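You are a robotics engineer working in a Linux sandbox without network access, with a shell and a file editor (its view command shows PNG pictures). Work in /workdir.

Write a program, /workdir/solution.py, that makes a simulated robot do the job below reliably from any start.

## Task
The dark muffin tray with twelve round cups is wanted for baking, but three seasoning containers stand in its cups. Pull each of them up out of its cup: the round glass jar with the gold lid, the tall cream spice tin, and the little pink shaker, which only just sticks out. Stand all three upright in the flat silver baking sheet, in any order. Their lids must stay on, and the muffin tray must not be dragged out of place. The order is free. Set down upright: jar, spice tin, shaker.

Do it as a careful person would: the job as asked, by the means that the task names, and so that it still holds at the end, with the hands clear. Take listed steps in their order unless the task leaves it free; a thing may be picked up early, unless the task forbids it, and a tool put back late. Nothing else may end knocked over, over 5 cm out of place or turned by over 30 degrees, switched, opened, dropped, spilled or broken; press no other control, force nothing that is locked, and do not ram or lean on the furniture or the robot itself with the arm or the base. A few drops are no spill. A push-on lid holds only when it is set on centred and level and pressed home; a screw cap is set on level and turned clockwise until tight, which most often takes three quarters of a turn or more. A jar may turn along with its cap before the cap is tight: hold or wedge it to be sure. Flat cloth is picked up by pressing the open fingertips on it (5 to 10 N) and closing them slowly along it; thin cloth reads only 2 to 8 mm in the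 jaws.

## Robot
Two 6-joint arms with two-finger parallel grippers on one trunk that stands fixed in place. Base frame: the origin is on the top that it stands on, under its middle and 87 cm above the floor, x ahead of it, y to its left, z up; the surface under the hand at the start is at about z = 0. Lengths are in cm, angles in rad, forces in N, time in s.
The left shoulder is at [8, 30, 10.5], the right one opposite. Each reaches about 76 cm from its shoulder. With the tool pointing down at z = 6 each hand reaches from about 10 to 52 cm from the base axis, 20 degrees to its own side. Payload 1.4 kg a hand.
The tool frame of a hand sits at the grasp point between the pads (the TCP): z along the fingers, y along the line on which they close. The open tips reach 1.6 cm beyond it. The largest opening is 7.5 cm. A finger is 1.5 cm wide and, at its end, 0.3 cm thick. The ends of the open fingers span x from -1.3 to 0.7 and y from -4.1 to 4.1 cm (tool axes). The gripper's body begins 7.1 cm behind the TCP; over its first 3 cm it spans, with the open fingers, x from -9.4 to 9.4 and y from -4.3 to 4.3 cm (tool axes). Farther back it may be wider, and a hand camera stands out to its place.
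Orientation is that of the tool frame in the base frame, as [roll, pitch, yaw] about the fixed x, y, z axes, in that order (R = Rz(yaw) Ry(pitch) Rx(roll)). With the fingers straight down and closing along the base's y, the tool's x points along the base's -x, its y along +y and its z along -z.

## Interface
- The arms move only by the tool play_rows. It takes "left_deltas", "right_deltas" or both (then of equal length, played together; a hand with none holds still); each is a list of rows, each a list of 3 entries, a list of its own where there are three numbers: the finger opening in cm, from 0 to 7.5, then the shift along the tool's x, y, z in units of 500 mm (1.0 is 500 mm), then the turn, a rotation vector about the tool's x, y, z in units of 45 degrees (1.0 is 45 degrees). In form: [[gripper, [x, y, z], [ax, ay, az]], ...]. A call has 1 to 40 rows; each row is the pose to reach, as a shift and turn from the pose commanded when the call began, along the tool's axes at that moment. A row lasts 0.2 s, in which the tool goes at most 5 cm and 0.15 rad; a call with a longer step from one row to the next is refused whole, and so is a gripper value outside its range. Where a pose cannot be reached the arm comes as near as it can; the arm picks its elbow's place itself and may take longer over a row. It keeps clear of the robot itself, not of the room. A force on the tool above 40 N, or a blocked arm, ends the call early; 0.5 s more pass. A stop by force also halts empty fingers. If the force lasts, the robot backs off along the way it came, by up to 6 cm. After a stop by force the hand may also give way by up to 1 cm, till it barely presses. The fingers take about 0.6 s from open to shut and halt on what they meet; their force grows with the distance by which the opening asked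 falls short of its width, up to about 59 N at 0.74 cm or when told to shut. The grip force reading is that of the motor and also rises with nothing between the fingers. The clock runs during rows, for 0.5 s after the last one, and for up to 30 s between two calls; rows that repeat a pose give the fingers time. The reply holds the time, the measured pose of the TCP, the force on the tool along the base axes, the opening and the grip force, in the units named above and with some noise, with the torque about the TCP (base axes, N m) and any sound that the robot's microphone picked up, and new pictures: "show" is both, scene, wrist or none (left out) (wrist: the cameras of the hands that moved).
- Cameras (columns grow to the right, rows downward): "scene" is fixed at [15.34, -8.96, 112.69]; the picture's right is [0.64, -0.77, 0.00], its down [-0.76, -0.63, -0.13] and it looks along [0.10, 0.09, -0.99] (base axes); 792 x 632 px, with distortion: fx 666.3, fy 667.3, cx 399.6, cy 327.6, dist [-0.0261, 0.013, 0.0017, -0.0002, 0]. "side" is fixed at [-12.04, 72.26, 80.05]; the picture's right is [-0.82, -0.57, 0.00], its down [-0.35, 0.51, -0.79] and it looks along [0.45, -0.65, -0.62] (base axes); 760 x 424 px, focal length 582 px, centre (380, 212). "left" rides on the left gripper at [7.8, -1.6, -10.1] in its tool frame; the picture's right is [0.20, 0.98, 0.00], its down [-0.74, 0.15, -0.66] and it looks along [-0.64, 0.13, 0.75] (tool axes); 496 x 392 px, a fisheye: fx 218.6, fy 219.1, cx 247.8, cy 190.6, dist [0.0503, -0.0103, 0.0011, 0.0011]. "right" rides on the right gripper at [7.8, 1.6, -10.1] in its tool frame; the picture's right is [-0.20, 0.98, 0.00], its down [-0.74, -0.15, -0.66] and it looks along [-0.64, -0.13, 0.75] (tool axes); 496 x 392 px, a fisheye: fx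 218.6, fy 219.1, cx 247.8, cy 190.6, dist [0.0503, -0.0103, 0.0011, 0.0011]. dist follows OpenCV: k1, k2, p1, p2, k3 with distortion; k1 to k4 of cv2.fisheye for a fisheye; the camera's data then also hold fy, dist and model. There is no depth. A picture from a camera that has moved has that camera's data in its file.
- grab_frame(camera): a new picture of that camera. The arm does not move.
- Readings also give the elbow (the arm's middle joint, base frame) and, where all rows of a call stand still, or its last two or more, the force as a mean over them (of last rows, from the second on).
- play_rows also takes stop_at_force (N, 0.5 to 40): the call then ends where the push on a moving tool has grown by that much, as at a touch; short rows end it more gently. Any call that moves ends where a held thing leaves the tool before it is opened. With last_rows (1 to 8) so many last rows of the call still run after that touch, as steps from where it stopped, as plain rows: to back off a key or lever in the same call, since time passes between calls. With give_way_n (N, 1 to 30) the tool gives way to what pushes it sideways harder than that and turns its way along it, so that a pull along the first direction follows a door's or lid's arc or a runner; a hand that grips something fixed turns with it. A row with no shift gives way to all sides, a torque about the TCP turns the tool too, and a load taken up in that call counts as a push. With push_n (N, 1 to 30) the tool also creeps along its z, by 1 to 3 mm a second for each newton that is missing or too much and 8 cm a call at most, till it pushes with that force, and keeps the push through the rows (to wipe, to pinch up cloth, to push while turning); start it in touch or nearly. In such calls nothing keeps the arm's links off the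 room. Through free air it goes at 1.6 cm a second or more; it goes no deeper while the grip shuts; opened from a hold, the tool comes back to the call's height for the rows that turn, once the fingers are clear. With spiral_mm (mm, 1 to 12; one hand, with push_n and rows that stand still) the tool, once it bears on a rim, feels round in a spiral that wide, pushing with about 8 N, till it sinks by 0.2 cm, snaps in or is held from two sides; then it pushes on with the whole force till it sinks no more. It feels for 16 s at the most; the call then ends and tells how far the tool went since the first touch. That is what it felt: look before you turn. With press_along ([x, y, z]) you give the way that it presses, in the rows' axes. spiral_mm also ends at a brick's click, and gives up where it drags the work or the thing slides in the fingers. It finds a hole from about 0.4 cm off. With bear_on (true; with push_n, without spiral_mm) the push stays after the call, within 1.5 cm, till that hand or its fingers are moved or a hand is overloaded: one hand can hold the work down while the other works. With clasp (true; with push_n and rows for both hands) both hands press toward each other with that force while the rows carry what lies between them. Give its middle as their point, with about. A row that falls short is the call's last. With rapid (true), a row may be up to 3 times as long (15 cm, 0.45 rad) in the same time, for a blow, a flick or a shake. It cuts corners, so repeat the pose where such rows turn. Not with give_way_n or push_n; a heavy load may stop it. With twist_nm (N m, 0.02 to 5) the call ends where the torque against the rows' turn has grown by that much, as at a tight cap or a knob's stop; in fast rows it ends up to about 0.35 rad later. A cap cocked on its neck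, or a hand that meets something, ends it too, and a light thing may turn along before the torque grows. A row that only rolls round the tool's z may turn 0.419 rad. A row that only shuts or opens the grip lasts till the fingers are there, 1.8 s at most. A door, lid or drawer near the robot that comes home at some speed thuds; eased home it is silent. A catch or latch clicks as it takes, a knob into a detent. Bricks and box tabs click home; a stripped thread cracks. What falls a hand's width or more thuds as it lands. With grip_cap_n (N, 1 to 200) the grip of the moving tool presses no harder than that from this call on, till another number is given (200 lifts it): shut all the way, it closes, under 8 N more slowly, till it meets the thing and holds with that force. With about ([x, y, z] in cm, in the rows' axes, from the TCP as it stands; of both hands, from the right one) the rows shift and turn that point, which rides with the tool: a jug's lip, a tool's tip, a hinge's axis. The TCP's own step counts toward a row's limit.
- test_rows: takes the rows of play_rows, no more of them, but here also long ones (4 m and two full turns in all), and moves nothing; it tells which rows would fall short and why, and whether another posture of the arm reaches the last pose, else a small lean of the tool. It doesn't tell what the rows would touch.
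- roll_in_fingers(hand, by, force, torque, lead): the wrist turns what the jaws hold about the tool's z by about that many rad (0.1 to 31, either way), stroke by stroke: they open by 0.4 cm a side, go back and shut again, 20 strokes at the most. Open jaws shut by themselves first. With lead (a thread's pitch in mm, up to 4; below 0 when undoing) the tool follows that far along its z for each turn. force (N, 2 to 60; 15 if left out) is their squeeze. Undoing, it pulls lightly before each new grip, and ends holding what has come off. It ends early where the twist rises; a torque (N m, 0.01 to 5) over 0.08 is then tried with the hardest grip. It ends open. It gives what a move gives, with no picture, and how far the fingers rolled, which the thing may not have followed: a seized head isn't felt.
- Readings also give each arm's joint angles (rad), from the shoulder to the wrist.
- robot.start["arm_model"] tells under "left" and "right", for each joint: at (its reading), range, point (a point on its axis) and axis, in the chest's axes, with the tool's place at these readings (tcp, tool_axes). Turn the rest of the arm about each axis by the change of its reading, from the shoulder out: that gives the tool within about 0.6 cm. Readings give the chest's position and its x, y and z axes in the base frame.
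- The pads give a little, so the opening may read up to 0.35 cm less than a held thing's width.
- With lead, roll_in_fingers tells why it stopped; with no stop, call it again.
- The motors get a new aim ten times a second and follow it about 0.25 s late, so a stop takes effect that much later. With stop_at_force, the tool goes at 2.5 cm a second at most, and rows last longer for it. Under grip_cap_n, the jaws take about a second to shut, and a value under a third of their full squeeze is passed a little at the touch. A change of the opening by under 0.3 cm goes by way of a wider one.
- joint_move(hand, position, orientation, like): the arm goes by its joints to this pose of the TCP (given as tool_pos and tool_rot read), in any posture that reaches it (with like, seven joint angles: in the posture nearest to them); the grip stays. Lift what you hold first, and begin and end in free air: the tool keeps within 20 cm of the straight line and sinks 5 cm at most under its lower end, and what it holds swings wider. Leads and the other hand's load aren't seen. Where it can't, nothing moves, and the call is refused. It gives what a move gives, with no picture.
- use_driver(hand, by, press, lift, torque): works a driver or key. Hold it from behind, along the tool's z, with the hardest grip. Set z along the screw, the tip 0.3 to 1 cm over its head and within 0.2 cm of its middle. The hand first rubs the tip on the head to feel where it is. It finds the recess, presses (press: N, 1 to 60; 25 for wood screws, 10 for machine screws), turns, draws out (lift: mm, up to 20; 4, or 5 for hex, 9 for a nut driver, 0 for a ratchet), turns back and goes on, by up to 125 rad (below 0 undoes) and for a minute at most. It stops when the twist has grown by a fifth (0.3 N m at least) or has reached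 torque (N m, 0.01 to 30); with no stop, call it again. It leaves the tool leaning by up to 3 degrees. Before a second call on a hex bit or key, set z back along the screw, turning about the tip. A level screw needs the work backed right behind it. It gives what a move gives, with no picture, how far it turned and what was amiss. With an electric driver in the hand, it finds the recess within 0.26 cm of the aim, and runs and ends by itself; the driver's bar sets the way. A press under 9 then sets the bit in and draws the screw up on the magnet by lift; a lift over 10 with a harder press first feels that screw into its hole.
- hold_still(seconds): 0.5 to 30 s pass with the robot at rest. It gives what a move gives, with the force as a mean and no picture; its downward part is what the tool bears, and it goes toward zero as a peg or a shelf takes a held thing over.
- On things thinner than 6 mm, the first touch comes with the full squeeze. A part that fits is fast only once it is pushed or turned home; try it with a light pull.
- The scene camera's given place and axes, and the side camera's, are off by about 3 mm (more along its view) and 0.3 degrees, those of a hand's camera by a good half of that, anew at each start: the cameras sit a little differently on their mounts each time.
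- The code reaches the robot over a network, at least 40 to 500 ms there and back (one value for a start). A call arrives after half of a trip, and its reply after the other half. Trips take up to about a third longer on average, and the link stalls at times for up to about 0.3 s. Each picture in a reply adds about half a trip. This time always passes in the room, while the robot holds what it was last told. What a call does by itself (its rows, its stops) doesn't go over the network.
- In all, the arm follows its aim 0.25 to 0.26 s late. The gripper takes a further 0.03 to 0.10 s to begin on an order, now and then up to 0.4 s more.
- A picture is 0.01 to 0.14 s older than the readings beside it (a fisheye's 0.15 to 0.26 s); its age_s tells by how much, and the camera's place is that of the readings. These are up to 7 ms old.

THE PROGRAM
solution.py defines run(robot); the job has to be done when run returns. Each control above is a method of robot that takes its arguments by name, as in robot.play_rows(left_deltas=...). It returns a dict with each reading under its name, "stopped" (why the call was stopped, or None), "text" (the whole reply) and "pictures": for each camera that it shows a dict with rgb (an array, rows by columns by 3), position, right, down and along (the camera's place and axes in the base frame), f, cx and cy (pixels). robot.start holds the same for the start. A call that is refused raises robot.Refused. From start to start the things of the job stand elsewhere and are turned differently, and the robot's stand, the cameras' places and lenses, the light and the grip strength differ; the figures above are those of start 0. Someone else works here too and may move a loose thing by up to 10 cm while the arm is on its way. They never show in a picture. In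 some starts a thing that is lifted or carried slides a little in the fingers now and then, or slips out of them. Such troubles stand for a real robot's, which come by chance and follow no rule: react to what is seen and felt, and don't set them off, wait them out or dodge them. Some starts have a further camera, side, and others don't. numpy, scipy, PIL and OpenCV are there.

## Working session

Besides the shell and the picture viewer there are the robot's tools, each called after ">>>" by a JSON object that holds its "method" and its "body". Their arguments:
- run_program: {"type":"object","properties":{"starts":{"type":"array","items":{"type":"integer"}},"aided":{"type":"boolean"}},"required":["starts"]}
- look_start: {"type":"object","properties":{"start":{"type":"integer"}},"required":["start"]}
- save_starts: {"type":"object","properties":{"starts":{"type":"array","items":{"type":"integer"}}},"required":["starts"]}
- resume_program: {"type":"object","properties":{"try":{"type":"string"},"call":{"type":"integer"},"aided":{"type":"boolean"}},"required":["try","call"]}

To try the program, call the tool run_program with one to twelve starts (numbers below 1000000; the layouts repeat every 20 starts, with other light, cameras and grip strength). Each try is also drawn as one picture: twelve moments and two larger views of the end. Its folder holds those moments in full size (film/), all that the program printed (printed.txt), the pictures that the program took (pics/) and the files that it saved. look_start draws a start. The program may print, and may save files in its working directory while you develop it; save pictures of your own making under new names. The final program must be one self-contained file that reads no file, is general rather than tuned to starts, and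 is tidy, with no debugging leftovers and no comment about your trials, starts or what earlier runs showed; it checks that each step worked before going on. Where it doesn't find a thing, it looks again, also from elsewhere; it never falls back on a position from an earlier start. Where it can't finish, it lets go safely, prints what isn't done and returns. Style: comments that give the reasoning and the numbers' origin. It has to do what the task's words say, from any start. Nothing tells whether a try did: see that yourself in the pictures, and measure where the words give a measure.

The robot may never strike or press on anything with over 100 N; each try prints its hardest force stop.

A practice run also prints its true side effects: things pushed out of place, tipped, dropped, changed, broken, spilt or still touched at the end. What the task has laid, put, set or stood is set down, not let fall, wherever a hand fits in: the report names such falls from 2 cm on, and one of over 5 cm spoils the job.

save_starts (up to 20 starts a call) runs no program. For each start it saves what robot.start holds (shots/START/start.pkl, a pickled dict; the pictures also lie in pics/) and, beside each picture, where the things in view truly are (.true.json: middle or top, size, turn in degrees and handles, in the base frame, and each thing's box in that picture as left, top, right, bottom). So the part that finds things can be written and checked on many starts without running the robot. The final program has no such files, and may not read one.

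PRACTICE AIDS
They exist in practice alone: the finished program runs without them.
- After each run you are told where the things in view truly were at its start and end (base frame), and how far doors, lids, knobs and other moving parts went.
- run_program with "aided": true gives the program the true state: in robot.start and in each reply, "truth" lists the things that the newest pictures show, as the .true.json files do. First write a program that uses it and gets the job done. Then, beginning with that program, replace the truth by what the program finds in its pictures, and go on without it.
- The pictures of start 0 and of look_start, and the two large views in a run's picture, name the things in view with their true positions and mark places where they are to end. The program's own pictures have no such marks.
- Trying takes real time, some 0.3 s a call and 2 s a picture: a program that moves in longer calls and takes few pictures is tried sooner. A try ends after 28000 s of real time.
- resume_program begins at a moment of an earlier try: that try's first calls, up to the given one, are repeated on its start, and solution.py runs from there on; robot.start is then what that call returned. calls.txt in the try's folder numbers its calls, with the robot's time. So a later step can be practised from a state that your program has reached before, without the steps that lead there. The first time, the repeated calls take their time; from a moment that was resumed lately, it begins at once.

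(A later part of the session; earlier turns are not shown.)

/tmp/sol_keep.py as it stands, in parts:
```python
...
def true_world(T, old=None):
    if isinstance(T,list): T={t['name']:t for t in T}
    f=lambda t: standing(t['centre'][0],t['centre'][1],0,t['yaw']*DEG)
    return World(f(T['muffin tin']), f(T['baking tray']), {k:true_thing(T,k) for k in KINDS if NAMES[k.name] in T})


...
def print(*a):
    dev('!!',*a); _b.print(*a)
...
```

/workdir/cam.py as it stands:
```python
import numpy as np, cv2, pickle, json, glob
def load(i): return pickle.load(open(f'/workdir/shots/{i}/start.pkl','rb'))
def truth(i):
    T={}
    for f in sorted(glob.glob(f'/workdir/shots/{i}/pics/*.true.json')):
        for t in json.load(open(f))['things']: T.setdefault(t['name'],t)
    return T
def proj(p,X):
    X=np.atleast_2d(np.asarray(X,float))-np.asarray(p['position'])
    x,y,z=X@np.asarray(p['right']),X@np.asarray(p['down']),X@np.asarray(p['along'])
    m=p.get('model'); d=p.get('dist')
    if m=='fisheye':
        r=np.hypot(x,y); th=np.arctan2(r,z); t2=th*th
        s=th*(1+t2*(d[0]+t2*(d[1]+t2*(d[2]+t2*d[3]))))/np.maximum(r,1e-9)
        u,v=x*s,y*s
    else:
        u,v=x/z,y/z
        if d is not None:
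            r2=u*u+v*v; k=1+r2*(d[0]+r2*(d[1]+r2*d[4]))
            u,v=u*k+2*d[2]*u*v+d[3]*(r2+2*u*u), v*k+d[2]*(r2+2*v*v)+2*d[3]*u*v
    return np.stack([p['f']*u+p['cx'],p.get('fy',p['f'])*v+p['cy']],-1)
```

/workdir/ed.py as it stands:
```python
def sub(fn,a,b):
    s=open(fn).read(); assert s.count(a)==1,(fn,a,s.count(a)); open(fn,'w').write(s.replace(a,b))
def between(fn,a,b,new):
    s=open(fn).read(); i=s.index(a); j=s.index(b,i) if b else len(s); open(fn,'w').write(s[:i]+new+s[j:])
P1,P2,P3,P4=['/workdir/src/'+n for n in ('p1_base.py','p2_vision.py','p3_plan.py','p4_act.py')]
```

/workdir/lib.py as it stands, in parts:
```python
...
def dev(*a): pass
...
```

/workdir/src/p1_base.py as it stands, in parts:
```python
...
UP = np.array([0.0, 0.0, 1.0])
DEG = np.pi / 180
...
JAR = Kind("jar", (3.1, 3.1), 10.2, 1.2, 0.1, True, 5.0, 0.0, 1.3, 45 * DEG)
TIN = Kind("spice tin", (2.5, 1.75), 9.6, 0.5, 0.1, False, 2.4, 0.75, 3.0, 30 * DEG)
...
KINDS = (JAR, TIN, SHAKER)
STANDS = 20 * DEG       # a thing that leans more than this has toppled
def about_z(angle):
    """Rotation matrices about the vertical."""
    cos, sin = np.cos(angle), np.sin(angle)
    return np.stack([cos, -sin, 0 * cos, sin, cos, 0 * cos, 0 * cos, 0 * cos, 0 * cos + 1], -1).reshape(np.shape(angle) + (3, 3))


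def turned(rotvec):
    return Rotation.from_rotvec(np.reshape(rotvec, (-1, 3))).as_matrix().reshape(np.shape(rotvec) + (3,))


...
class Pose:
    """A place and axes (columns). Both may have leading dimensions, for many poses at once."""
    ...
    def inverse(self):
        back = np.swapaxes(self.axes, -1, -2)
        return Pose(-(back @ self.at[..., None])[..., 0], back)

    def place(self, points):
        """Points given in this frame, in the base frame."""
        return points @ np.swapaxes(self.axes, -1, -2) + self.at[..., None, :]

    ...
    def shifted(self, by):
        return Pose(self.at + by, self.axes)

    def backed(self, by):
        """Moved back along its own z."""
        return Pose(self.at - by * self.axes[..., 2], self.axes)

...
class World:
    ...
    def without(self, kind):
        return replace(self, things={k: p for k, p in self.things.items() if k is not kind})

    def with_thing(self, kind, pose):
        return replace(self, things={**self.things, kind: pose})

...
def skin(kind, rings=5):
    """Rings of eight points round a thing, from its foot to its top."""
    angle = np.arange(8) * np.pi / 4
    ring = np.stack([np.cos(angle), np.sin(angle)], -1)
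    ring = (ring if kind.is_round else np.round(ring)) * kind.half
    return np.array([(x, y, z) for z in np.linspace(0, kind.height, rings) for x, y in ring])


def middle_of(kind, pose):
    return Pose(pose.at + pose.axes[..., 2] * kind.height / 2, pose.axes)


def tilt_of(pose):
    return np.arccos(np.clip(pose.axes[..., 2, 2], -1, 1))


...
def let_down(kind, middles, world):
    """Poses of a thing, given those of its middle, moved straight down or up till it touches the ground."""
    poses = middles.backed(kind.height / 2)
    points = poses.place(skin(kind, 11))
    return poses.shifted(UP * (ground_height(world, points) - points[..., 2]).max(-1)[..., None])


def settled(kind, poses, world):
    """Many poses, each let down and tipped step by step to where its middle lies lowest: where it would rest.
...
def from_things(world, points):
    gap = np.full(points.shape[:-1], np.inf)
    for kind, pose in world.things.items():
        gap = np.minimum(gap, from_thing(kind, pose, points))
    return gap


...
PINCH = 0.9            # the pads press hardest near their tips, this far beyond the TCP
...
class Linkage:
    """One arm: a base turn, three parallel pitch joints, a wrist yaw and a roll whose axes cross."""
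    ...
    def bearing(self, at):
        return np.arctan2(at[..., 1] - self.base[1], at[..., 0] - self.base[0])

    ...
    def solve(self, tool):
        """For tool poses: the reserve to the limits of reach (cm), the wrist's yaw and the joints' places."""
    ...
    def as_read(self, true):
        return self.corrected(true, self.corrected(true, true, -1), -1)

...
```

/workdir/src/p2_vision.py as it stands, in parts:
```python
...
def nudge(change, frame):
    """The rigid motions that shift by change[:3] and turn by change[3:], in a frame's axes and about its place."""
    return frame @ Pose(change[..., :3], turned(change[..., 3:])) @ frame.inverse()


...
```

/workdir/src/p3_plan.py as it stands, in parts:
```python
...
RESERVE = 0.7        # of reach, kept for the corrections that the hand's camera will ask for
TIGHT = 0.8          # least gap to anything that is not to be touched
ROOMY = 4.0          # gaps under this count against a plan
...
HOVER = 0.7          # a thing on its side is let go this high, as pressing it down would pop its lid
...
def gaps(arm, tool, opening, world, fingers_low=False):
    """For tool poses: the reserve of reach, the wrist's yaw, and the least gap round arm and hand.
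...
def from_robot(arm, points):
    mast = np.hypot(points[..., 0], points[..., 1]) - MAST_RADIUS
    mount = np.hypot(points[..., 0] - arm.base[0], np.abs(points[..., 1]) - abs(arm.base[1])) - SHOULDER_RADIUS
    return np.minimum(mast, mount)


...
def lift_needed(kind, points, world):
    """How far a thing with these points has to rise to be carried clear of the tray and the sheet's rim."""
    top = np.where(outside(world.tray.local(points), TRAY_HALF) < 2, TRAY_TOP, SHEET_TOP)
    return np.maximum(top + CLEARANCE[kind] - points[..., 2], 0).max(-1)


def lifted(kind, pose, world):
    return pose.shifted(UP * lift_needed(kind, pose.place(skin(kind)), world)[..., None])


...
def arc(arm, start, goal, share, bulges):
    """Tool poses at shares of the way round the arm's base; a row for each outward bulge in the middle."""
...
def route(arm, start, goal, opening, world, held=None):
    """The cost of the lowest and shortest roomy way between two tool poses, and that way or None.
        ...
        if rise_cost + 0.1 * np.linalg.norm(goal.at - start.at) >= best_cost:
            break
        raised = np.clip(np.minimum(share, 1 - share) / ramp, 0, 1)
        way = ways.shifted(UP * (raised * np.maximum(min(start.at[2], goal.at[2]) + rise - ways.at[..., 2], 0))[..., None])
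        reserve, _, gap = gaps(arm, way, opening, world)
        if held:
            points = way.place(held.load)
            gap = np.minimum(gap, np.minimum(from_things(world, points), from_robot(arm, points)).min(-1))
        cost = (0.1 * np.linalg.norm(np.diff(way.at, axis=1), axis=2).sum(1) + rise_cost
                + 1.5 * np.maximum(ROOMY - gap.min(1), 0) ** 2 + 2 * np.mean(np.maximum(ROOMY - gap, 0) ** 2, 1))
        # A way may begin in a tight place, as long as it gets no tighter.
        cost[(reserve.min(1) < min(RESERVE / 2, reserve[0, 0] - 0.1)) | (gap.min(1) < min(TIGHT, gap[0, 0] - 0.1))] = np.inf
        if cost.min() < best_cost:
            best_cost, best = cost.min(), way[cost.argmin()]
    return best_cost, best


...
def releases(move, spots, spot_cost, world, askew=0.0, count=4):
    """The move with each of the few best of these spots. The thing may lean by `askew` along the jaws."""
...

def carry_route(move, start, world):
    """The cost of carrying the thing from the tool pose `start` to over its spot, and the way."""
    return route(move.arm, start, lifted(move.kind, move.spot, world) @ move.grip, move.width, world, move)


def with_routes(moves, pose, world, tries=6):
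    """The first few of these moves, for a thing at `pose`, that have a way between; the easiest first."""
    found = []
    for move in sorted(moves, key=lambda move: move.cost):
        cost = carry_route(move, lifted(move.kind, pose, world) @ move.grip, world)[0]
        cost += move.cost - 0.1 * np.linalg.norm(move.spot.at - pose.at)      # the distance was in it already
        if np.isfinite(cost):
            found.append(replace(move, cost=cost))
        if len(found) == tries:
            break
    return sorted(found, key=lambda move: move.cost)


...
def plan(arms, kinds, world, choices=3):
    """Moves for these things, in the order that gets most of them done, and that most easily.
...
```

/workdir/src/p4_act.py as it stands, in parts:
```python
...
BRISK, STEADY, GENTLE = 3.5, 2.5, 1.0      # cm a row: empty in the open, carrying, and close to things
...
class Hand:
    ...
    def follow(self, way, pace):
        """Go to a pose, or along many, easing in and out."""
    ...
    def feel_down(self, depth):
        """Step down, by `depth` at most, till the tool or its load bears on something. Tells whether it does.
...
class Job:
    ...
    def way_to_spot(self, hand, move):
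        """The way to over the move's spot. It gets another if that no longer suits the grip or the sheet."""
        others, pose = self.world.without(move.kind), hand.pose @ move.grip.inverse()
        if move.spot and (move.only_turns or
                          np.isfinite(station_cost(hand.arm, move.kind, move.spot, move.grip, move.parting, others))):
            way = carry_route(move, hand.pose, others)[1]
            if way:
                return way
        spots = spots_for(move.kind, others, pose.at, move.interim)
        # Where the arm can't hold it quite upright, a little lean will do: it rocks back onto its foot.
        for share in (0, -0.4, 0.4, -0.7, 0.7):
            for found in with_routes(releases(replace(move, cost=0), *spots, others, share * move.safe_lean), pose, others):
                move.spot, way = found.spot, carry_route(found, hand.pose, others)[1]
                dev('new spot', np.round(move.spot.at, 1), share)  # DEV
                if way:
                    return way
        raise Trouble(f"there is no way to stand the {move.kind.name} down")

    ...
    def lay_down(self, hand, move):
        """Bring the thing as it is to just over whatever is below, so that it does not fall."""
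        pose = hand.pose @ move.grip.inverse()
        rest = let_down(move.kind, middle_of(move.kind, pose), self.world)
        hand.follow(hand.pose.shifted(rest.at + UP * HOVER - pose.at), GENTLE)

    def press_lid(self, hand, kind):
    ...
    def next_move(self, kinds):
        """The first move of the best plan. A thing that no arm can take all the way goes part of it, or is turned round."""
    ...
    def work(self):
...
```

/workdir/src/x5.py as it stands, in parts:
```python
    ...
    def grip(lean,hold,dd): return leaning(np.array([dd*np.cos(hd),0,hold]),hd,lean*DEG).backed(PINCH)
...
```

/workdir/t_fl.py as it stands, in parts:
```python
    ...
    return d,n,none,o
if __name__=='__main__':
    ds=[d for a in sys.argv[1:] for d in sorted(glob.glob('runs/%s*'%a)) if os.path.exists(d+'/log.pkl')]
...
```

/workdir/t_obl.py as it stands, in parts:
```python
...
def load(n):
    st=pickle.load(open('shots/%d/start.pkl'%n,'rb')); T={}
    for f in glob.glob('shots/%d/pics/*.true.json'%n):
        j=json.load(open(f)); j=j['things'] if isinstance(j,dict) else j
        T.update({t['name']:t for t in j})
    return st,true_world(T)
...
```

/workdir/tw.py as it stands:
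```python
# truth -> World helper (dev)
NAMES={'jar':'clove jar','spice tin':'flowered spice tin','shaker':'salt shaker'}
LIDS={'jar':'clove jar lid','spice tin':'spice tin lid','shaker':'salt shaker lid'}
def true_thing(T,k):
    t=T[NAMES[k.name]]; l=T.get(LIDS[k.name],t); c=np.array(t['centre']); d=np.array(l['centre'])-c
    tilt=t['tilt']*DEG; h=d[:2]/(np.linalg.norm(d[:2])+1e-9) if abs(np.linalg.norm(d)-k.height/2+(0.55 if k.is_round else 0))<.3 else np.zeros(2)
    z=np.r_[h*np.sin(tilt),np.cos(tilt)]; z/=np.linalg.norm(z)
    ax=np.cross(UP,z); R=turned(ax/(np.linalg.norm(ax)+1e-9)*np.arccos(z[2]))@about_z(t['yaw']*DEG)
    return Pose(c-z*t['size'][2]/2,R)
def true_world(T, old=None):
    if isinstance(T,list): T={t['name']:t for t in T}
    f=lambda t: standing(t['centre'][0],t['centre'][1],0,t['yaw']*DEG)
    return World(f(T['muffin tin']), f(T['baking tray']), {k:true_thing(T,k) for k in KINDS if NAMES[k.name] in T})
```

View /workdir/runs/034_start161/film.png

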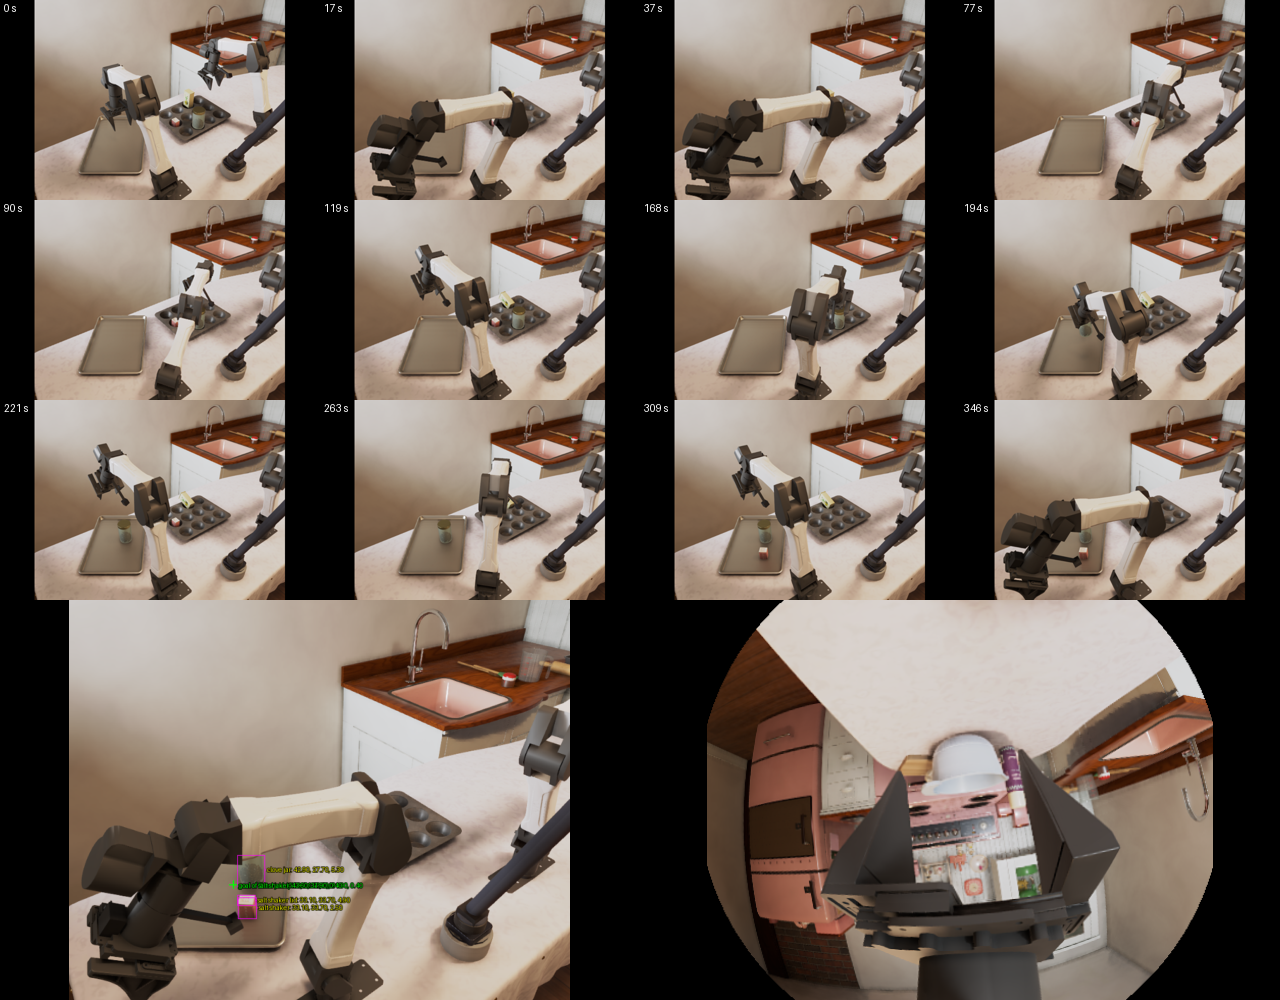

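```bash
cd /workdir; export OMP_NUM_THREADS=1; cat > rp.py <<'EOF'
"""replay a logged run through the current Job code up to a call; raises Stop there"""
from lib import *
class Stop(BaseException): pass
class Fake:
    class Refused(Exception): pass
    def __init__(s,d,upto):
        s.L=pickle.load(open(d+'/log.pkl','rb')); s.i=0; s.upto=upto; s.start=s.un(s.L[0][2])
    def un(s,r): return {**r,'pictures':{k:{**p,'rgb':cv2.imdecode(p['rgb'],1)} for k,p in r['pictures'].items()}}
    def __getattr__(s,name):
        def call(**kw):
            s.i+=1
            if s.i>s.upto: raise Stop
            assert s.L[s.i][0]==name,(s.i,name,s.L[s.i][0]); return s.un(s.L[s.i][2])
        return call
EOF
cat >> lib.py <<'EOF'
def dev_world(*a): pass
EOF
cat > /tmp/r1.py <<'EOF'
import sys; sys.path.insert(0,'/workdir')
from rp import *
f=Fake('runs/034_start161',22); job=Job(f); S={}
def w(self,hand,move): S.update(hand=hand,move=move); raise Stop
Job.way_to_spot=w
try: job.work()
except Stop: pass
hand,move=S['hand'],S['move']; others=job.world.without(move.kind); arm=hand.arm
np.set_printoptions(suppress=True,precision=2,linewidth=200)
print('now',hand.pose.at,gaps(arm,hand.pose,move.width,others))
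pose=hand.pose@move.grip.inverse(); L=lifted(move.kind,pose,others)@move.grip
print('lifted',L.at,gaps(arm,L,move.width,others))
for dz in (-2,-1,0,.5,1,2,3): print(dz,gaps(arm,hand.pose.shifted(UP*dz),move.width,others))
goal=lifted(move.kind,move.spot,others)@move.grip
print(route(arm,hand.pose,goal,move.width,others,move)[0],route(arm,L,goal,move.width,others,move)[0])
share=np.linspace(0,1,41); ways=arc(arm,hand.pose,goal,np.clip((share-.06)/.88,0,1),(0,-5,5,-10,10,-16,-24))
for dz in (0,0.5):
  r,_,g=gaps(arm,ways.shifted(UP*dz),move.width,others); pts=ways.place(move.load); g2=np.minimum(from_things(others,pts),from_robot(arm,pts)).min(-1)
  print('res',r[:,:14]); print('gap',g[:,:14]); print('load',g2[:,:14]); print(r.min(1),g.min(1),g2.min(1))
EOF
python3 /tmp/r1.py
```

```text
now [ 43.3  -14.52   9.72] (np.float64(0.046509158181173405), np.float64(0.5666917455346202), np.float64(5.439951335709946))
lifted [ 43.3  -14.52  10.21] (np.float64(-0.1424699799783653), np.float64(0.5666928133843373), np.float64(5.441191975254753))
-2 (np.float64(0.7873124003529526), np.float64(0.5666864233780357), np.float64(3.654523613628702))
-1 (np.float64(0.4215226011781894), np.float64(0.5666895759787431), np.float64(4.654523613628703))
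0 (np.float64(0.046509158181173405), np.float64(0.5666917455346202), np.float64(5.439951335709946))
0.5 (np.float64(-0.14686200087690082), np.float64(0.5666928364799788), np.float64(5.441219496273261))
1 (np.float64(-0.3523878350932108), np.float64(0.5666939078892353), np.float64(5.4425016713127565))
2 (np.float64(-0.7753269442021207), np.float64(0.5666960590502771), np.float64(5.454966491564462))
3 (np.float64(-1.2137973386500889), np.float64(0.5666982214001521), np.float64(5.5750827120256075))
inf 6.151681749258614
res [[ 0.05  0.05  0.05  0.63  1.6   2.57  3.52  4.46  5.38  6.29  7.19  8.06  8.92  9.77]
 [ 0.05  0.05  0.05  0.86  2.23  3.58  4.91  6.21  7.48  8.72  9.92 11.07 12.19 13.25]
 [ 0.05  0.05  0.05  0.39  0.97  1.55  2.12  2.69  3.26  3.83  4.41  5.    5.59  6.2 ]
 [ 0.05  0.05  0.05  1.1   2.86  4.6   6.3   7.95  9.56 11.11 12.59 14.01 15.35 16.62]
 [ 0.05  0.05  0.05  0.16  0.35  0.53  0.72  0.91  1.12  1.35  1.6   1.89  2.21  2.56]
 [ 0.05  0.05  0.05  1.38  3.61  5.8   7.94 10.01 12.   13.9  15.7  16.3  15.62 14.54]
 [ 0.05  0.05  0.05  1.76  4.61  7.4  10.1  12.69 15.08 15.63 15.13 13.69 12.43 11.34]]
gap [[ 5.44  5.44  5.44  4.64  3.41  2.39  1.64  1.25  1.28  1.71  2.47  3.45  4.29  4.21]
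 [ 5.44  5.44  5.44  4.39  2.73  1.25  0.07 -0.59 -0.53  0.18  1.31  2.65  4.08  4.56]
 [ 5.44  5.44  5.44  4.89  4.1   3.53  3.21  3.16  3.39  3.87  4.55  5.39  4.93  4.5 ]
 [ 5.44  5.44  5.44  4.14  2.05  0.11 -1.49 -2.21 -1.56 -0.12  1.58  3.33  5.08  5.36]
 [ 5.44  5.44  5.44  5.14  4.8   4.68  4.79  5.11  5.62  6.23  6.6   6.57  6.54  6.51]
 [ 5.44  5.44  5.44  3.85  1.24 -1.25 -3.32 -2.99 -0.91  1.34  3.55  3.67  4.15  5.2 ]
 [ 5.44  5.44  5.44  3.46  0.18 -3.03 -3.7  -0.97  1.98  3.19  3.62  4.88  5.8   6.66]]
load [[12.47 12.47 12.47 12.54 12.03 11.02 10.16  9.5   9.06  8.86  8.92  9.18  9.41  9.62]
 [12.47 12.47 12.47 12.31 11.35  9.89  8.6   7.52  6.75  6.38  6.36  6.32  6.29  6.2 ]
 [12.47 12.47 12.47 12.78 12.72 12.15 11.74 11.48 11.4  11.47 11.71 12.09 12.59 13.06]
 [12.47 12.47 12.47 12.07 10.67  8.77  7.03  5.56  4.55  4.17  3.84  3.55  3.2   3.38]
 [12.47 12.47 12.47 13.02 13.4  13.29 13.31 13.47 13.76 14.15 14.64 15.21 15.85 16.54]
 [12.47 12.47 12.47 11.79  9.86  7.44  5.17  3.25  2.3   1.68  1.19  1.15  2.79  4.49]
 [12.47 12.47 12.47 11.42  8.79  5.69  2.74  0.95  0.88  0.88  1.96  4.09  6.04  7.9 ]]
[0.05 0.05 0.05 0.05 0.05 0.05 0.05] [ 1.25 -0.59  3.16 -2.21  4.68 -3.32 -3.7 ] [ 8.86  6.2  11.4   3.2  12.47  1.15  0.88]
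res [[-0.15 -0.15 -0.15  0.43  1.4   2.36  3.31  4.25  5.17  6.07  6.96  7.84  8.69  9.53]
 [-0.15 -0.15 -0.15  0.66  2.03  3.37  4.7   5.99  7.26  8.49  9.68 10.83 11.93 13.  ]
 [-0.15 -0.15 -0.15  0.2   0.77  1.35  1.92  2.48  3.05  3.62  4.2   4.78  5.38  5.98]
 [-0.15 -0.15 -0.15  0.9   2.65  4.38  6.07  7.72  9.32 10.86 12.33 13.74 15.08 16.33]
 [-0.15 -0.15 -0.15 -0.03  0.15  0.34  0.52  0.72  0.93  1.15  1.41  1.69  2.01  2.37]
 [-0.15 -0.15 -0.15  1.18  3.4   5.58  7.71  9.77 11.74 13.63 15.42 16.01 15.85 14.77]
 [-0.15 -0.15 -0.15  1.55  4.39  7.17  9.86 12.43 14.79 15.33 15.37 13.93 12.68 11.59]]
gap [[ 5.44  5.44  5.44  4.64  3.41  2.39  1.63  1.24  1.27  1.7   2.45  3.43  4.56  4.71]
 [ 5.44  5.44  5.44  4.39  2.73  1.24  0.06 -0.6  -0.54  0.17  1.3   2.64  4.07  5.03]
 [ 5.44  5.44  5.44  4.89  4.1   3.53  3.21  3.16  3.38  3.86  4.54  5.38  5.39  4.98]
 [ 5.44  5.44  5.44  4.14  2.05  0.1  -1.5  -2.22 -1.58 -0.13  1.57  3.33  5.07  5.81]
 [ 5.44  5.44  5.44  5.14  4.8   4.68  4.78  5.1   5.61  6.28  7.08  7.07  7.04  6.99]
 [ 5.44  5.44  5.44  3.85  1.24 -1.26 -3.17 -3.   -0.91  1.33  3.54  4.12  4.55  5.53]
 [ 5.44  5.44  5.44  3.46  0.18 -3.03 -3.2  -0.97  1.98  3.69  4.07  5.24  6.27  7.07]]
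load [[12.47 12.47 12.47 12.54 12.03 11.02 10.16  9.5   9.06  8.86  8.92  9.18  9.41  9.62]
 [12.47 12.47 12.47 12.31 11.35  9.89  8.6   7.52  6.75  6.38  6.36  6.32  6.29  6.2 ]
 [12.47 12.47 12.47 12.78 12.72 12.15 11.74 11.48 11.4  11.47 11.71 12.09 12.59 13.06]
 [12.47 12.47 12.47 12.07 10.67  8.77  7.03  5.56  4.55  4.17  3.84  3.55  3.2   3.38]
 [12.47 12.47 12.47 13.02 13.4  13.29 13.31 13.47 13.76 14.15 14.64 15.21 15.85 16.54]
 [12.47 12.47 12.47 11.79  9.86  7.44  5.17  3.25  2.3   1.68  1.19  1.15  2.79  4.49]
 [12.47 12.47 12.47 11.42  8.79  5.69  2.74  0.95  0.88  0.88  1.96  4.09  6.04  7.9 ]]
[-0.15 -0.15 -0.15 -0.15 -0.15 -0.15 -0.15] [ 1.24 -0.6   3.16 -2.22  4.68 -3.17 -3.2 ] [ 8.86  6.2  11.4   3.2  12.47  1.15  0.88]
```

```bash
cd /workdir; cat t_plan.py; echo ----; cat t_plan2.py; echo ----; cat mk_cases.py | head -40; cat src/x6.py src/x7.py src/x8.py src/x9.py
```

```text
from lib import *
from multiprocessing import Pool
def one(i):
    s=load(i); w=true_world(truth(i)); arms=[Linkage(h,s) for h in ('left','right')]
    o=[]; left=list(KINDS); ts=[]
    while left:
        t=time.process_time(); P=plan(arms,left,w); ts.append(time.process_time()-t)
        if not P: o.append('NONE'); break
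        m=P[0]; k=m.kind; g=w.things[k]@m.grip; z=g.axes[:,2]; a=lifted(k,w.things[k],w)@m.grip
        c,r=carry_route(m,a,w.without(k)); gp=gaps(m.arm,r,m.width,w.without(k))[2].min(); g0=gaps(m.arm,g,m.opening,w.without(k),True)
        o.append('%s %s c%.0f/%.0f ln%.0f z%.1f w%.1f h%.0f L%.0f g%.1f/%.1f'%(k.name[:3],m.arm.side[0],m.cost,c,np.arccos(-z[2])/DEG,m.grip.backed(0 if k.is_round else -PINCH).at[2],m.width,(r@m.grip.inverse()).at[:,2].max(),np.linalg.norm(np.diff(r.at,axis=0),axis=1).sum(),g0[2],gp))
        w=w.with_thing(k,m.spot); left.remove(k)
    return '%d %.0fs '%(i,ts[0])+' | '.join(o)
with Pool(4) as p: print('\n'.join(p.map(one,range(20))))
----
from lib import *
from multiprocessing import Pool
def one(i):
    s=load(i); w0=true_world(truth(i)); arms=[Linkage(h,s) for h in ('left','right')]; rng=np.random.default_rng(i); o=[]
    for rep in range(3):
        w=w0.with_thing(SHAKER,w0.things[SHAKER]@standing(*rng.normal(size=2)*.15,0,rng.normal()*.04))
        w=w.with_thing(SHAKER,settled(SHAKER,w.things[SHAKER][None],w)[0])
        P=plan(arms,list(KINDS),w); m=[m for m in P if m.kind is SHAKER]
        if len(P)<3: o.append('only%d'%len(P))
        if m: m=m[0]; o.append('%s%d/%.1f'%(m.arm.side[0],np.arccos(-m.grip.axes[2,2])/DEG+.5,m.grip.backed(-PINCH).at[2]))
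    return '%d: '%i+' '.join(o)
with Pool(2) as p: print(' | '.join(p.map(one,range(20))))
----
from lib import *
# cache (kind, scene, wrist, world) for approach looks
out=[]
for d in sys.argv[2:]:
    L=loadlog(d); R=Replay(L); M=None
    names=[l.split('==')[1].split()[0] for l in open(d+'/detail.txt') if '==' in l]; calls=[int(l.split()[0]) for l in open(d+'/detail.txt') if '==' in l]
    for i,e in enumerate(L):
        if e['name']!='grab_frame': continue
        R.at(i); cam=e['kw']['camera']
        if cam=='scene':
            scene=R.scene()
            if M is None: M,_=seen_world(scene,e['T'])
        elif e['tag'] in ('over','pre','mid') and cam!='side':
            w=moved_world(M,e['T']); pic=R.hands[cam].look(w)
            if e['tag']=='over': continue
            n=names[np.searchsorted(calls,i)-1]; k={'jar':JAR,'spice':TIN,'shaker':SHAKER}[n]; t=w.things[k]
            if tilt_of(t)>10*DEG or i>100: continue
            pic.blurred={}; scene.blurred={}
            out.append((d[5:]+':%d'%i,k.name,scene,pic,w.tray,w.sheet,{q.name:p for q,p in w.things.items()}))
pickle.dump(out,open(sys.argv[1],'wb'))
# experiment: let go of each thing once on the way
_kip=Job.keeps_its_place; _dropped=set()
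def _k(self,hand,move,way,pace):
    rng=np.random.default_rng(int(abs(self.robot.start['pictures']['scene']['position'][0]*1000+self.robot.start['left_tool_pos'][2]*100))+KINDS.index(move.kind))
    if pace==STEADY and move.kind not in _dropped:
        _dropped.add(move.kind); n=int(rng.uniform(.15,.85)*len(way.at))
        hand.follow(way[:n],pace); self.world.things[move.kind]=hand.pose@move.grip.inverse()
        dev('DROP',move.kind.name,np.round(hand.pose.at,1))
        hand.order=move.opening; hand.follow(way[n:n+6],pace); hand.order=0.0
        raise Trouble('dropped') if _gone(hand) else None
    return _kip(self,hand,move,way,pace)
def _gone(hand):
    hand.holds=lambda: False if hand.__dict__.get('fake') else Hand.holds(hand)
    hand.fake=True; return True
_take=Job.take
def _t(self,hand,move):
    hand.fake=False; return _take(self,hand,move)
Job.keeps_its_place=_k; Job.take=_t
# experiment: grip the shaker at various heights and leans
def _work(self):
    self.survey()
    for hand in self.hands.values(): self.overlook(hand,self.world.tray.at)
    arms=[h.arm for h in self.hands.values()]; k=SHAKER
    best=min((g for a in arms for g in grasps(a,k,self.world)),key=lambda m:m.cost); hand=self.hands[best.arm.side]
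    heading=np.arctan2(best.grip.axes[1,2],best.grip.axes[0,2]); out=[]
    for hold,lean in ((1.7,15),(1.7,25),(2.0,15),(2.0,25),(2.0,32),(2.3,10),(2.3,20),(2.3,30),(2.6,15),(2.6,30),(2.9,15)):
        grip=leaning(UP*hold-k.short*about_z(heading)[:,0],heading,lean*DEG).backed(PINCH)
        m=replace(best,grip=grip)
        c=station_cost(hand.arm,k,self.world.things[k],grip,m.opening,self.world.without(k))
        if not np.isfinite(c): out.append('%.1f/%d:inf'%(hold,lean)); continue
        n=len(_R.log)
        self.take(hand,m); hand.set_jaws(m.opening); hand.follow(hand.pose.backed(LOOK_BACK),1.5)
        out.append('%.1f/%d:%s'%(hold,lean,','.join(str(e[2].get('heard')) for e in _R.log[n:] if e[2].get('heard')) or '-'))
        if hand.heard_pop: self.press_lid(hand,k); out.append('pressed' if not hand.heard_pop else 'STILL')
        if hand.heard_pop: break
    print(*out); self.unseen=set(); self.left_to_do=lambda:[]
Job.work=_work
# experiment: false beliefs, and a popped lid
_take=Job.take; _n=[0]; _popped=set()
def _t(self,hand,move):
    _n[0]+=1; k=move.kind; w=self.world
    if _n[0]==1:
        d=w.tray.at-w.things[k].at; d[2]=0; d=np.array([0,8*np.sign(d[1]),0]); w.things[k]=w.things[k].shifted(d); dev('FAKE thing')
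    if _n[0]==2:
        self.world=w.with_flats(w.tray@standing(3,4,0,.1),w.sheet); dev('FAKE tray')
    if _n[0]>2 and k is not SHAKER and k not in _popped:
        _popped.add(k); move.grip=move.grip.shifted(UP*(4.2 if k is TIN else 3.6)); move.interim=True; dev('HIGH grip')
    _take(self,hand,move)
    if _n[0] in (3,4):
        d=np.array([-4.,6*np.sign(w.sheet.at[1]),0]); self.world=w.with_flats(w.tray,w.sheet.shifted(d)); move.spot=move.spot.shifted(d); dev('FAKE sheet')
Job.take=_t
# experiment: a forced regrip of each thing, the jar and the tin being held high as after a slide
_take=Job.take; _check=Job.check_hold; _done=set(); _cnt=[None]; _HP=dict(HIGHEST_PINCH)
def _t(self,hand,move):
    k=move.kind; HIGHEST_PINCH.update(_HP); _cnt[0]=None
    if k not in _done:
        _done.add(k); n=int(abs(self.robot.start['left_tool_pos'][2]*100)+len(_done))%3
        move.grip=move.grip.shifted(UP*{JAR:2.5,TIN:2.0,SHAKER:0}[k]); HIGHEST_PINCH[k]=30; _cnt[0]=1+(n if k is not SHAKER else 0); dev('FORCE after',_cnt[0])
    _take(self,hand,move)
def _c(self,hand,move):
    _check(self,hand,move)
    if _cnt[0] is not None:
        _cnt[0]-=1
        if _cnt[0]==0: HIGHEST_PINCH[move.kind]=0
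Job.take=_t; Job.check_hold=_c
```

```bash
cd /workdir; export OMP_NUM_THREADS=1; cat > t_dead.py <<'EOF'
"""dead ends after the lift: plan, perturb, ask for the way"""
from lib import *
from multiprocessing import Pool
class H:
    def __init__(s,arm,pose): s.arm,s.pose=arm,pose
def one(i):
    s=load(i); w0=true_world(truth(i)); rng=np.random.default_rng(i); fn='/tmp/plan%d.pkl'%i
    arms=[Linkage(h,s) for h in ('left','right')]; P=plan(arms,list(KINDS),w0); o=[]; w=w0; job=Job.__new__(Job); C=np.zeros(3,int)
    for m0 in P:
        k=m0.kind; arm=m0.arm; res=''
        for rep in range(10):
            arm.offsets=rng.normal(size=12)*np.sqrt(np.diag(arm.doubt))*0.35
            tool=(lifted(k,w.things[k].shifted(rng.normal(size=3)*(.3,.3,.1)),w)@m0.grip).shifted(UP*rng.uniform(-.7,.3))
            pose=tool@m0.grip.inverse()
            if rep>=4:
                d=rng.uniform(0,2.5 if k is TIN else 1.4 if k is JAR else .4); sw=rng.normal()*8*DEG
                pose=nudge(np.array([0,0,0,0,sw,0]),tool.backed(-PINCH))@pose.shifted(-UP*d)
                r=lift_needed(k,pose.place(skin(k)),w); r*=r>.7; pose=pose.shifted(UP*r); tool=tool.shifted(UP*r)
            while arm.solve(arm.as_read(tool))[0]<-0.1: tool=tool.shifted(-UP*.2-.1*about_z(arm.bearing(tool.at))[:,0])
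            m=replace(m0,grip=pose.inverse()@tool); job.world=w.with_thing(k,pose)
            try: job.way_to_spot(H(arm,tool),m); r=0
            except Trouble:
                m.spot,m.interim=None,True
                try: job.way_to_spot(H(arm,tool),m); r=1
                except Trouble: r=2
            C[r]+=1; res+='.iX'[r]
        arm.offsets*=0; w=w.with_thing(k,m0.spot)
        o.append('%s %s res%.1f %s'%(k.name[:3],arm.side[0],arm.solve(lifted(k,w0.things[k],w0)@m0.grip)[0],res))
    return '%2d '%i+' | '.join(o),C
with Pool(2) as p: R=p.map(one,range(20))
print('\n'.join(r[0] for r in R)); print(sum(r[1] for r in R))
EOF
time python3 t_dead.py
```

```text
 0 jar l res10.2 .......... | spi r res12.9 .......... | sha l res7.6 ..........
 1 spi l res2.0 .......... | jar l res13.8 .......... | sha l res6.7 ..........
 2 spi l res10.5 .......... | jar r res5.1 .......... | sha r res5.0 ..........
 3 spi l res4.2 .......... | jar l res10.8 .......... | sha l res7.1 ..........
 4 jar r res11.2 .......... | spi r res14.7 .......... | sha l res6.9 ..........
 5 sha r res9.1 .......... | jar l res5.7 .......... | spi r res12.7 ..........
 6 jar l res14.5 .......... | spi r res12.0 .......... | sha l res6.7 ..........
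 7 jar l res10.6 .......... | spi r res13.1 .......... | sha l res4.5 ..........
 8 jar l res14.4 .......... | spi r res12.5 .......... | sha l res7.0 ..........
 9 jar r res6.4 .......... | spi l res9.1 .......... | sha r res5.6 ..........
10 spi l res10.8 .......... | jar l res10.2 .......... | sha l res8.1 ..........
11 sha r res6.4 .......... | jar l res7.4 .......... | spi r res10.4 ..........
12 jar r res11.1 .......... | spi r res12.6 .......... | sha l res4.9 ..........
13 jar l res1.6 .......... | spi r res12.9 .......... | sha r res10.5 ..........
14 jar l res12.0 .......... | spi r res12.8 .......... | sha l res5.6 ..........
15 sha r res9.1 .......... | jar l res3.1 .......... | spi r res13.2 ..........
16 jar r res11.3 .......... | spi r res12.9 .......... | sha l res5.5 ..........
17 spi l res7.8 ......i... | jar r res9.3 .......... | sha r res8.3 ..........
18 jar r res10.8 .......... | spi r res16.1 .......... | sha l res4.1 ..........
19 jar l res10.1 .......... | spi r res12.7 .......... | sha l res3.9 ..........
[599   1   0]
real	3m16.627s
user	5m52.310s
sys	0m5.045s
```

```bash
cd /workdir; export OMP_NUM_THREADS=1; cat > /tmp/e4.py <<'EOF'
import sys; sys.path.insert(0,'/workdir')
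from ed import *
sub(P3,'''        cost = (0.1 * np.linalg.norm(np.diff(way.at, axis=1), axis=2).sum(1) + rise_cost
                + 1.5 * np.maximum(ROOMY - gap.min(1), 0) ** 2 + 2 * np.mean(np.maximum(ROOMY - gap, 0) ** 2, 1))
        # A way may begin in a tight place, as long as it gets no tighter.
        cost[(reserve.min(1) < min(RESERVE / 2, reserve[0, 0] - 0.1)) | (gap.min(1) < min(TIGHT, gap[0, 0] - 0.1))] = np.inf
''','''        cost = (0.1 * np.linalg.norm(np.diff(way.at, axis=1), axis=2).sum(1) + rise_cost
                + 1.5 * np.maximum(ROOMY - gap.min(1), 0) ** 2 + 2 * np.mean(np.maximum(ROOMY - gap, 0) ** 2, 1)
                + 20 * np.maximum(RESERVE - reserve.min(1), 0))
        # A way may begin in a tight place, or at the end of reach, as long as it gets little worse.
        cost[(reserve.min(1) < min(0, reserve[0, 0] - 1)) | (gap.min(1) < min(TIGHT, gap[0, 0] - 0.3))] = np.inf
''')
sub(P3,'''def carry_route(move, start, world):
    """The cost of carrying the thing from the tool pose `start` to over its spot, and the way."""
    return route(move.arm, start, lifted(move.kind, move.spot, world) @ move.grip, move.width, world, move)
''','''def carry_route(move, pose, world):
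    """The cost of carrying the thing from over `pose` to over its spot, and the tool's way."""
    start, goal = (lifted(move.kind, end, world) @ move.grip for end in (pose, move.spot))
    return route(move.arm, start, goal, move.width, world, move)
''')
sub(P3,'''        cost = carry_route(move, lifted(move.kind, pose, world) @ move.grip, world)[0]
''','''        cost = carry_route(move, pose, world)[0]
''')
sub(P4,'''            way = carry_route(move, hand.pose, others)[1]
''','''            way = carry_route(move, pose, others)[1]
''')
sub(P4,'''            for found in with_routes(releases(replace(move, cost=0), *spots, others, share * move.safe_lean), pose, others):
                move.spot, way = found.spot, carry_route(found, hand.pose, others)[1]
                dev('new spot', np.round(move.spot.at, 1), share)  # DEV
                if way:
                    return way
''','''            found = with_routes(releases(replace(move, cost=0), *spots, others, share * move.safe_lean), pose, others)
            if found:
                move.spot = found[0].spot
                dev('new spot', np.round(move.spot.at, 1), share)  # DEV
                return carry_route(move, pose, others)[1]
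''')
sub(P4,'''        """Bring the thing as it is to just over whatever is below, so that it does not fall."""
        pose = hand.pose @ move.grip.inverse()
        rest = let_down(move.kind, middle_of(move.kind, pose), self.world)
        hand.follow(hand.pose.shifted(rest.at + UP * HOVER - pose.at), GENTLE)
''','''        """Bring the thing as it is down to whatever is below, so that it does not fall."""
        pose = hand.pose @ move.grip.inverse()
        rest = let_down(move.kind, middle_of(move.kind, pose), self.world)
        hand.follow(hand.pose.shifted(rest.at + UP * HOVER - pose.at), GENTLE)
        if tilt_of(pose) < STANDS:
            hand.feel_down(2.4)
''')
EOF
python3 /tmp/e4.py; sed -i 's/c,r=carry_route(m,a,w.without(k))/c,r=carry_route(m,w.things[k],w.without(k))/' t_plan.py
cat > /tmp/r2.py <<'EOF'
import sys; sys.path.insert(0,'/workdir')
from rp import *
f=Fake('runs/034_start161',22); job=Job(f); S={}; orig=Job.way_to_spot
def w(self,hand,move): S.update(hand=hand,move=move); raise Stop
Job.way_to_spot=w
try: job.work()
except Stop: pass
np.set_printoptions(suppress=True,precision=2,linewidth=200)
way=orig(job,S['hand'],S['move']); print(way.at[::3].T); print(gaps(S['hand'].arm,way,3.5,job.world.without(TIN))[0][::3])
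EOF
python3 /tmp/r2.py
cat > t_top.py <<'EOF'
"""planning for toppled things"""
from lib import *
from multiprocessing import Pool
def cases(i):
    s=load(i); w0=true_world(truth(i)); rng=np.random.default_rng(100+i); out=[]
    for k in KINDS:
        for rep in range(2):
            while True:
                u=rng.uniform(0,.25) if rep==0 else rng.uniform(.25,1); a=rng.uniform(0,2*np.pi)
                at=w0.things[k].at*(1-u)+w0.sheet.at*u; at=at+about_z(a)[:,0]*k.height*.3
                ax=about_z(a)@turned((0,rng.uniform(60,90)*DEG,0))@about_z(rng.integers(4)*np.pi/2)
                p=settled(k,let_down(k,Pose(at,ax),w0)[None],w0)[0]
                if from_things(w0.without(k),p.place(skin(k,9))).min()>.3 and tilt_of(p)>STANDS: break
            out.append((k,p))
    return s,w0,out
def one(i):
    s,w0,cs=cases(i); o=[]; C=np.zeros((3,4),int)
    class H: pass
    job=Job.__new__(Job); job.hands={}
    for h in('left','right'): job.hands[h]=H(); job.hands[h].arm=Linkage(h,s)
    for k,p in cs:
        w=w0.with_thing(k,p); r=''
        for step in range(4):
            job.world=w; m=job.next_move([k])
            if not m: r+='X'; break
            r+='t' if m.only_turns else 'i' if m.interim else 'D'
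            if step==0: r+='(%.1f)'%m.grip.backed(0 if k.is_round else -PINCH).at[2]
            if r[-1]=='D' or r[0]=='D': break
            w=w.with_thing(k,settled(k,m.spot[None],w)[0])
        C[KINDS.index(k),0 if r[0]=='D' else 1 if r[-1]=='D' else 2 if r[0]=='X' else 3]+=1
        o.append('%s%d %s'%(k.name[:3],tilt_of(p)/DEG,r))
    return '%2d '%i+' | '.join(o),C
if __name__=='__main__':
    with Pool(2) as p: R=p.map(one,range(20))
    print('\n'.join(r[0] for r in R)); print('direct, via, none, stuck later'); print(sum(r[1] for r in R))
EOF
time python3 t_top.py
```

```text
[[ 43.3   44.12  48.09  51.65  54.61  56.75  57.9   57.95  56.83  54.58  51.32  47.22  42.53  39.89]
 [-14.52 -13.99 -11.04  -7.59  -3.61   0.87   5.74  10.84  15.97  20.88  25.38  29.27  32.43  33.78]
 [ 10.21  10.21  10.2   10.2    9.78   9.65   9.52   9.39   9.26   9.13   9.     8.87   8.73   8.66]]
[-0.14 -0.03  0.48  1.08  2.07  3.29  4.95  7.11  9.75 12.8  16.15 15.15 12.75 11.61]
 0 jar90 t(4.7)D | jar81 D(4.7) | spi89 t(2.1)D | spi89 D(2.1) | sha72 t(1.4)D | sha109 t(1.4)D
 1 jar89 t(4.7)iD | jar90 t(4.7)D | spi60 i(2.1)D | spi89 D(2.1) | sha91 D(2.0) | sha98 t(1.4)D
 2 jar90 t(5.3)D | jar96 D(4.7) | spi88 t(2.1)tD | spi89 D(2.1) | sha61 D(2.0) | sha89 t(1.4)D
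 3 jar65 D(4.7) | jar90 t(4.7)D | spi73 i(2.1)D | spi89 t(2.1)D | sha84 X | sha89 D(2.0)
 4 jar66 D(4.7) | jar57 D(4.7) | spi90 D(2.1) | spi64 D(2.1) | sha70 D(1.4) | sha89 D(2.0)
 5 jar86 D(4.7) | jar69 D(4.7) | spi67 t(2.1)D | spi89 D(2.1) | sha90 t(1.4)D | sha73 D(1.4)
 6 jar63 D(4.7) | jar89 t(4.7)D | spi61 D(2.1) | spi90 X | sha77 t(2.0)iD | sha65 D(1.4)
 7 jar90 D(4.7) | jar77 t(4.7)D | spi90 t(2.1)tD | spi90 t(2.1)D | sha89 t(1.4)D | sha89 t(1.4)D
 8 jar63 D(4.7) | jar74 D(4.7) | spi89 i(2.1)D | spi90 t(2.1)D | sha89 t(1.4)iD | sha90 t(1.4)D
 9 jar89 D(4.7) | jar96 D(5.9) | spi89 D(2.1) | spi75 D(2.1) | sha75 D(1.4) | sha92 D(2.0)
10 jar81 D(4.7) | jar61 D(4.7) | spi73 t(2.1)D | spi109 X | sha93 t(1.4)D | sha89 D(1.4)
11 jar75 D(4.7) | jar90 t(4.7)D | spi90 X | spi84 t(2.7)D | sha94 t(1.4)D | sha75 t(1.4)D
12 jar83 D(4.7) | jar90 D(4.7) | spi81 D(2.7) | spi89 t(2.1)D | sha89 D(2.0) | sha90 t(1.4)D
13 jar64 D(4.7) | jar90 t(4.7)D | spi90 t(2.1)D | spi98 D(2.1) | sha132 t(1.4)D | sha100 t(1.4)tD
14 jar73 D(4.7) | jar100 D(4.7) | spi89 t(2.1)tiD | spi64 i(2.1)D | sha86 t(1.4)ttD | sha89 D(2.0)
15 jar76 t(4.7)D | jar78 D(4.7) | spi89 t(2.1)D | spi90 D(2.1) | sha94 t(1.4)D | sha89 D(1.4)
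16 jar89 D(4.7) | jar81 D(4.7) | spi90 D(2.1) | spi90 t(2.1)D | sha131 t(1.4)D | sha102 t(1.4)D
17 jar78 D(4.7) | jar81 D(4.7) | spi76 X | spi86 X | sha76 t(2.0)tD | sha90 t(1.4)D
18 jar90 D(4.7) | jar90 D(4.7) | spi75 D(2.1) | spi89 D(2.1) | sha78 D(2.0) | sha100 t(1.4)D
19 jar89 t(4.7)D | jar89 D(4.7) | spi63 D(2.1) | spi89 t(2.1)ttD | sha60 t(1.4)D | sha90 D(2.0)
direct, via, none, stuck later
[[29 11  0  0]
 [16 19  5  0]
 [15 24  1  0]]
real	3m14.290s
user	5m35.461s
sys	0m17.157s
```

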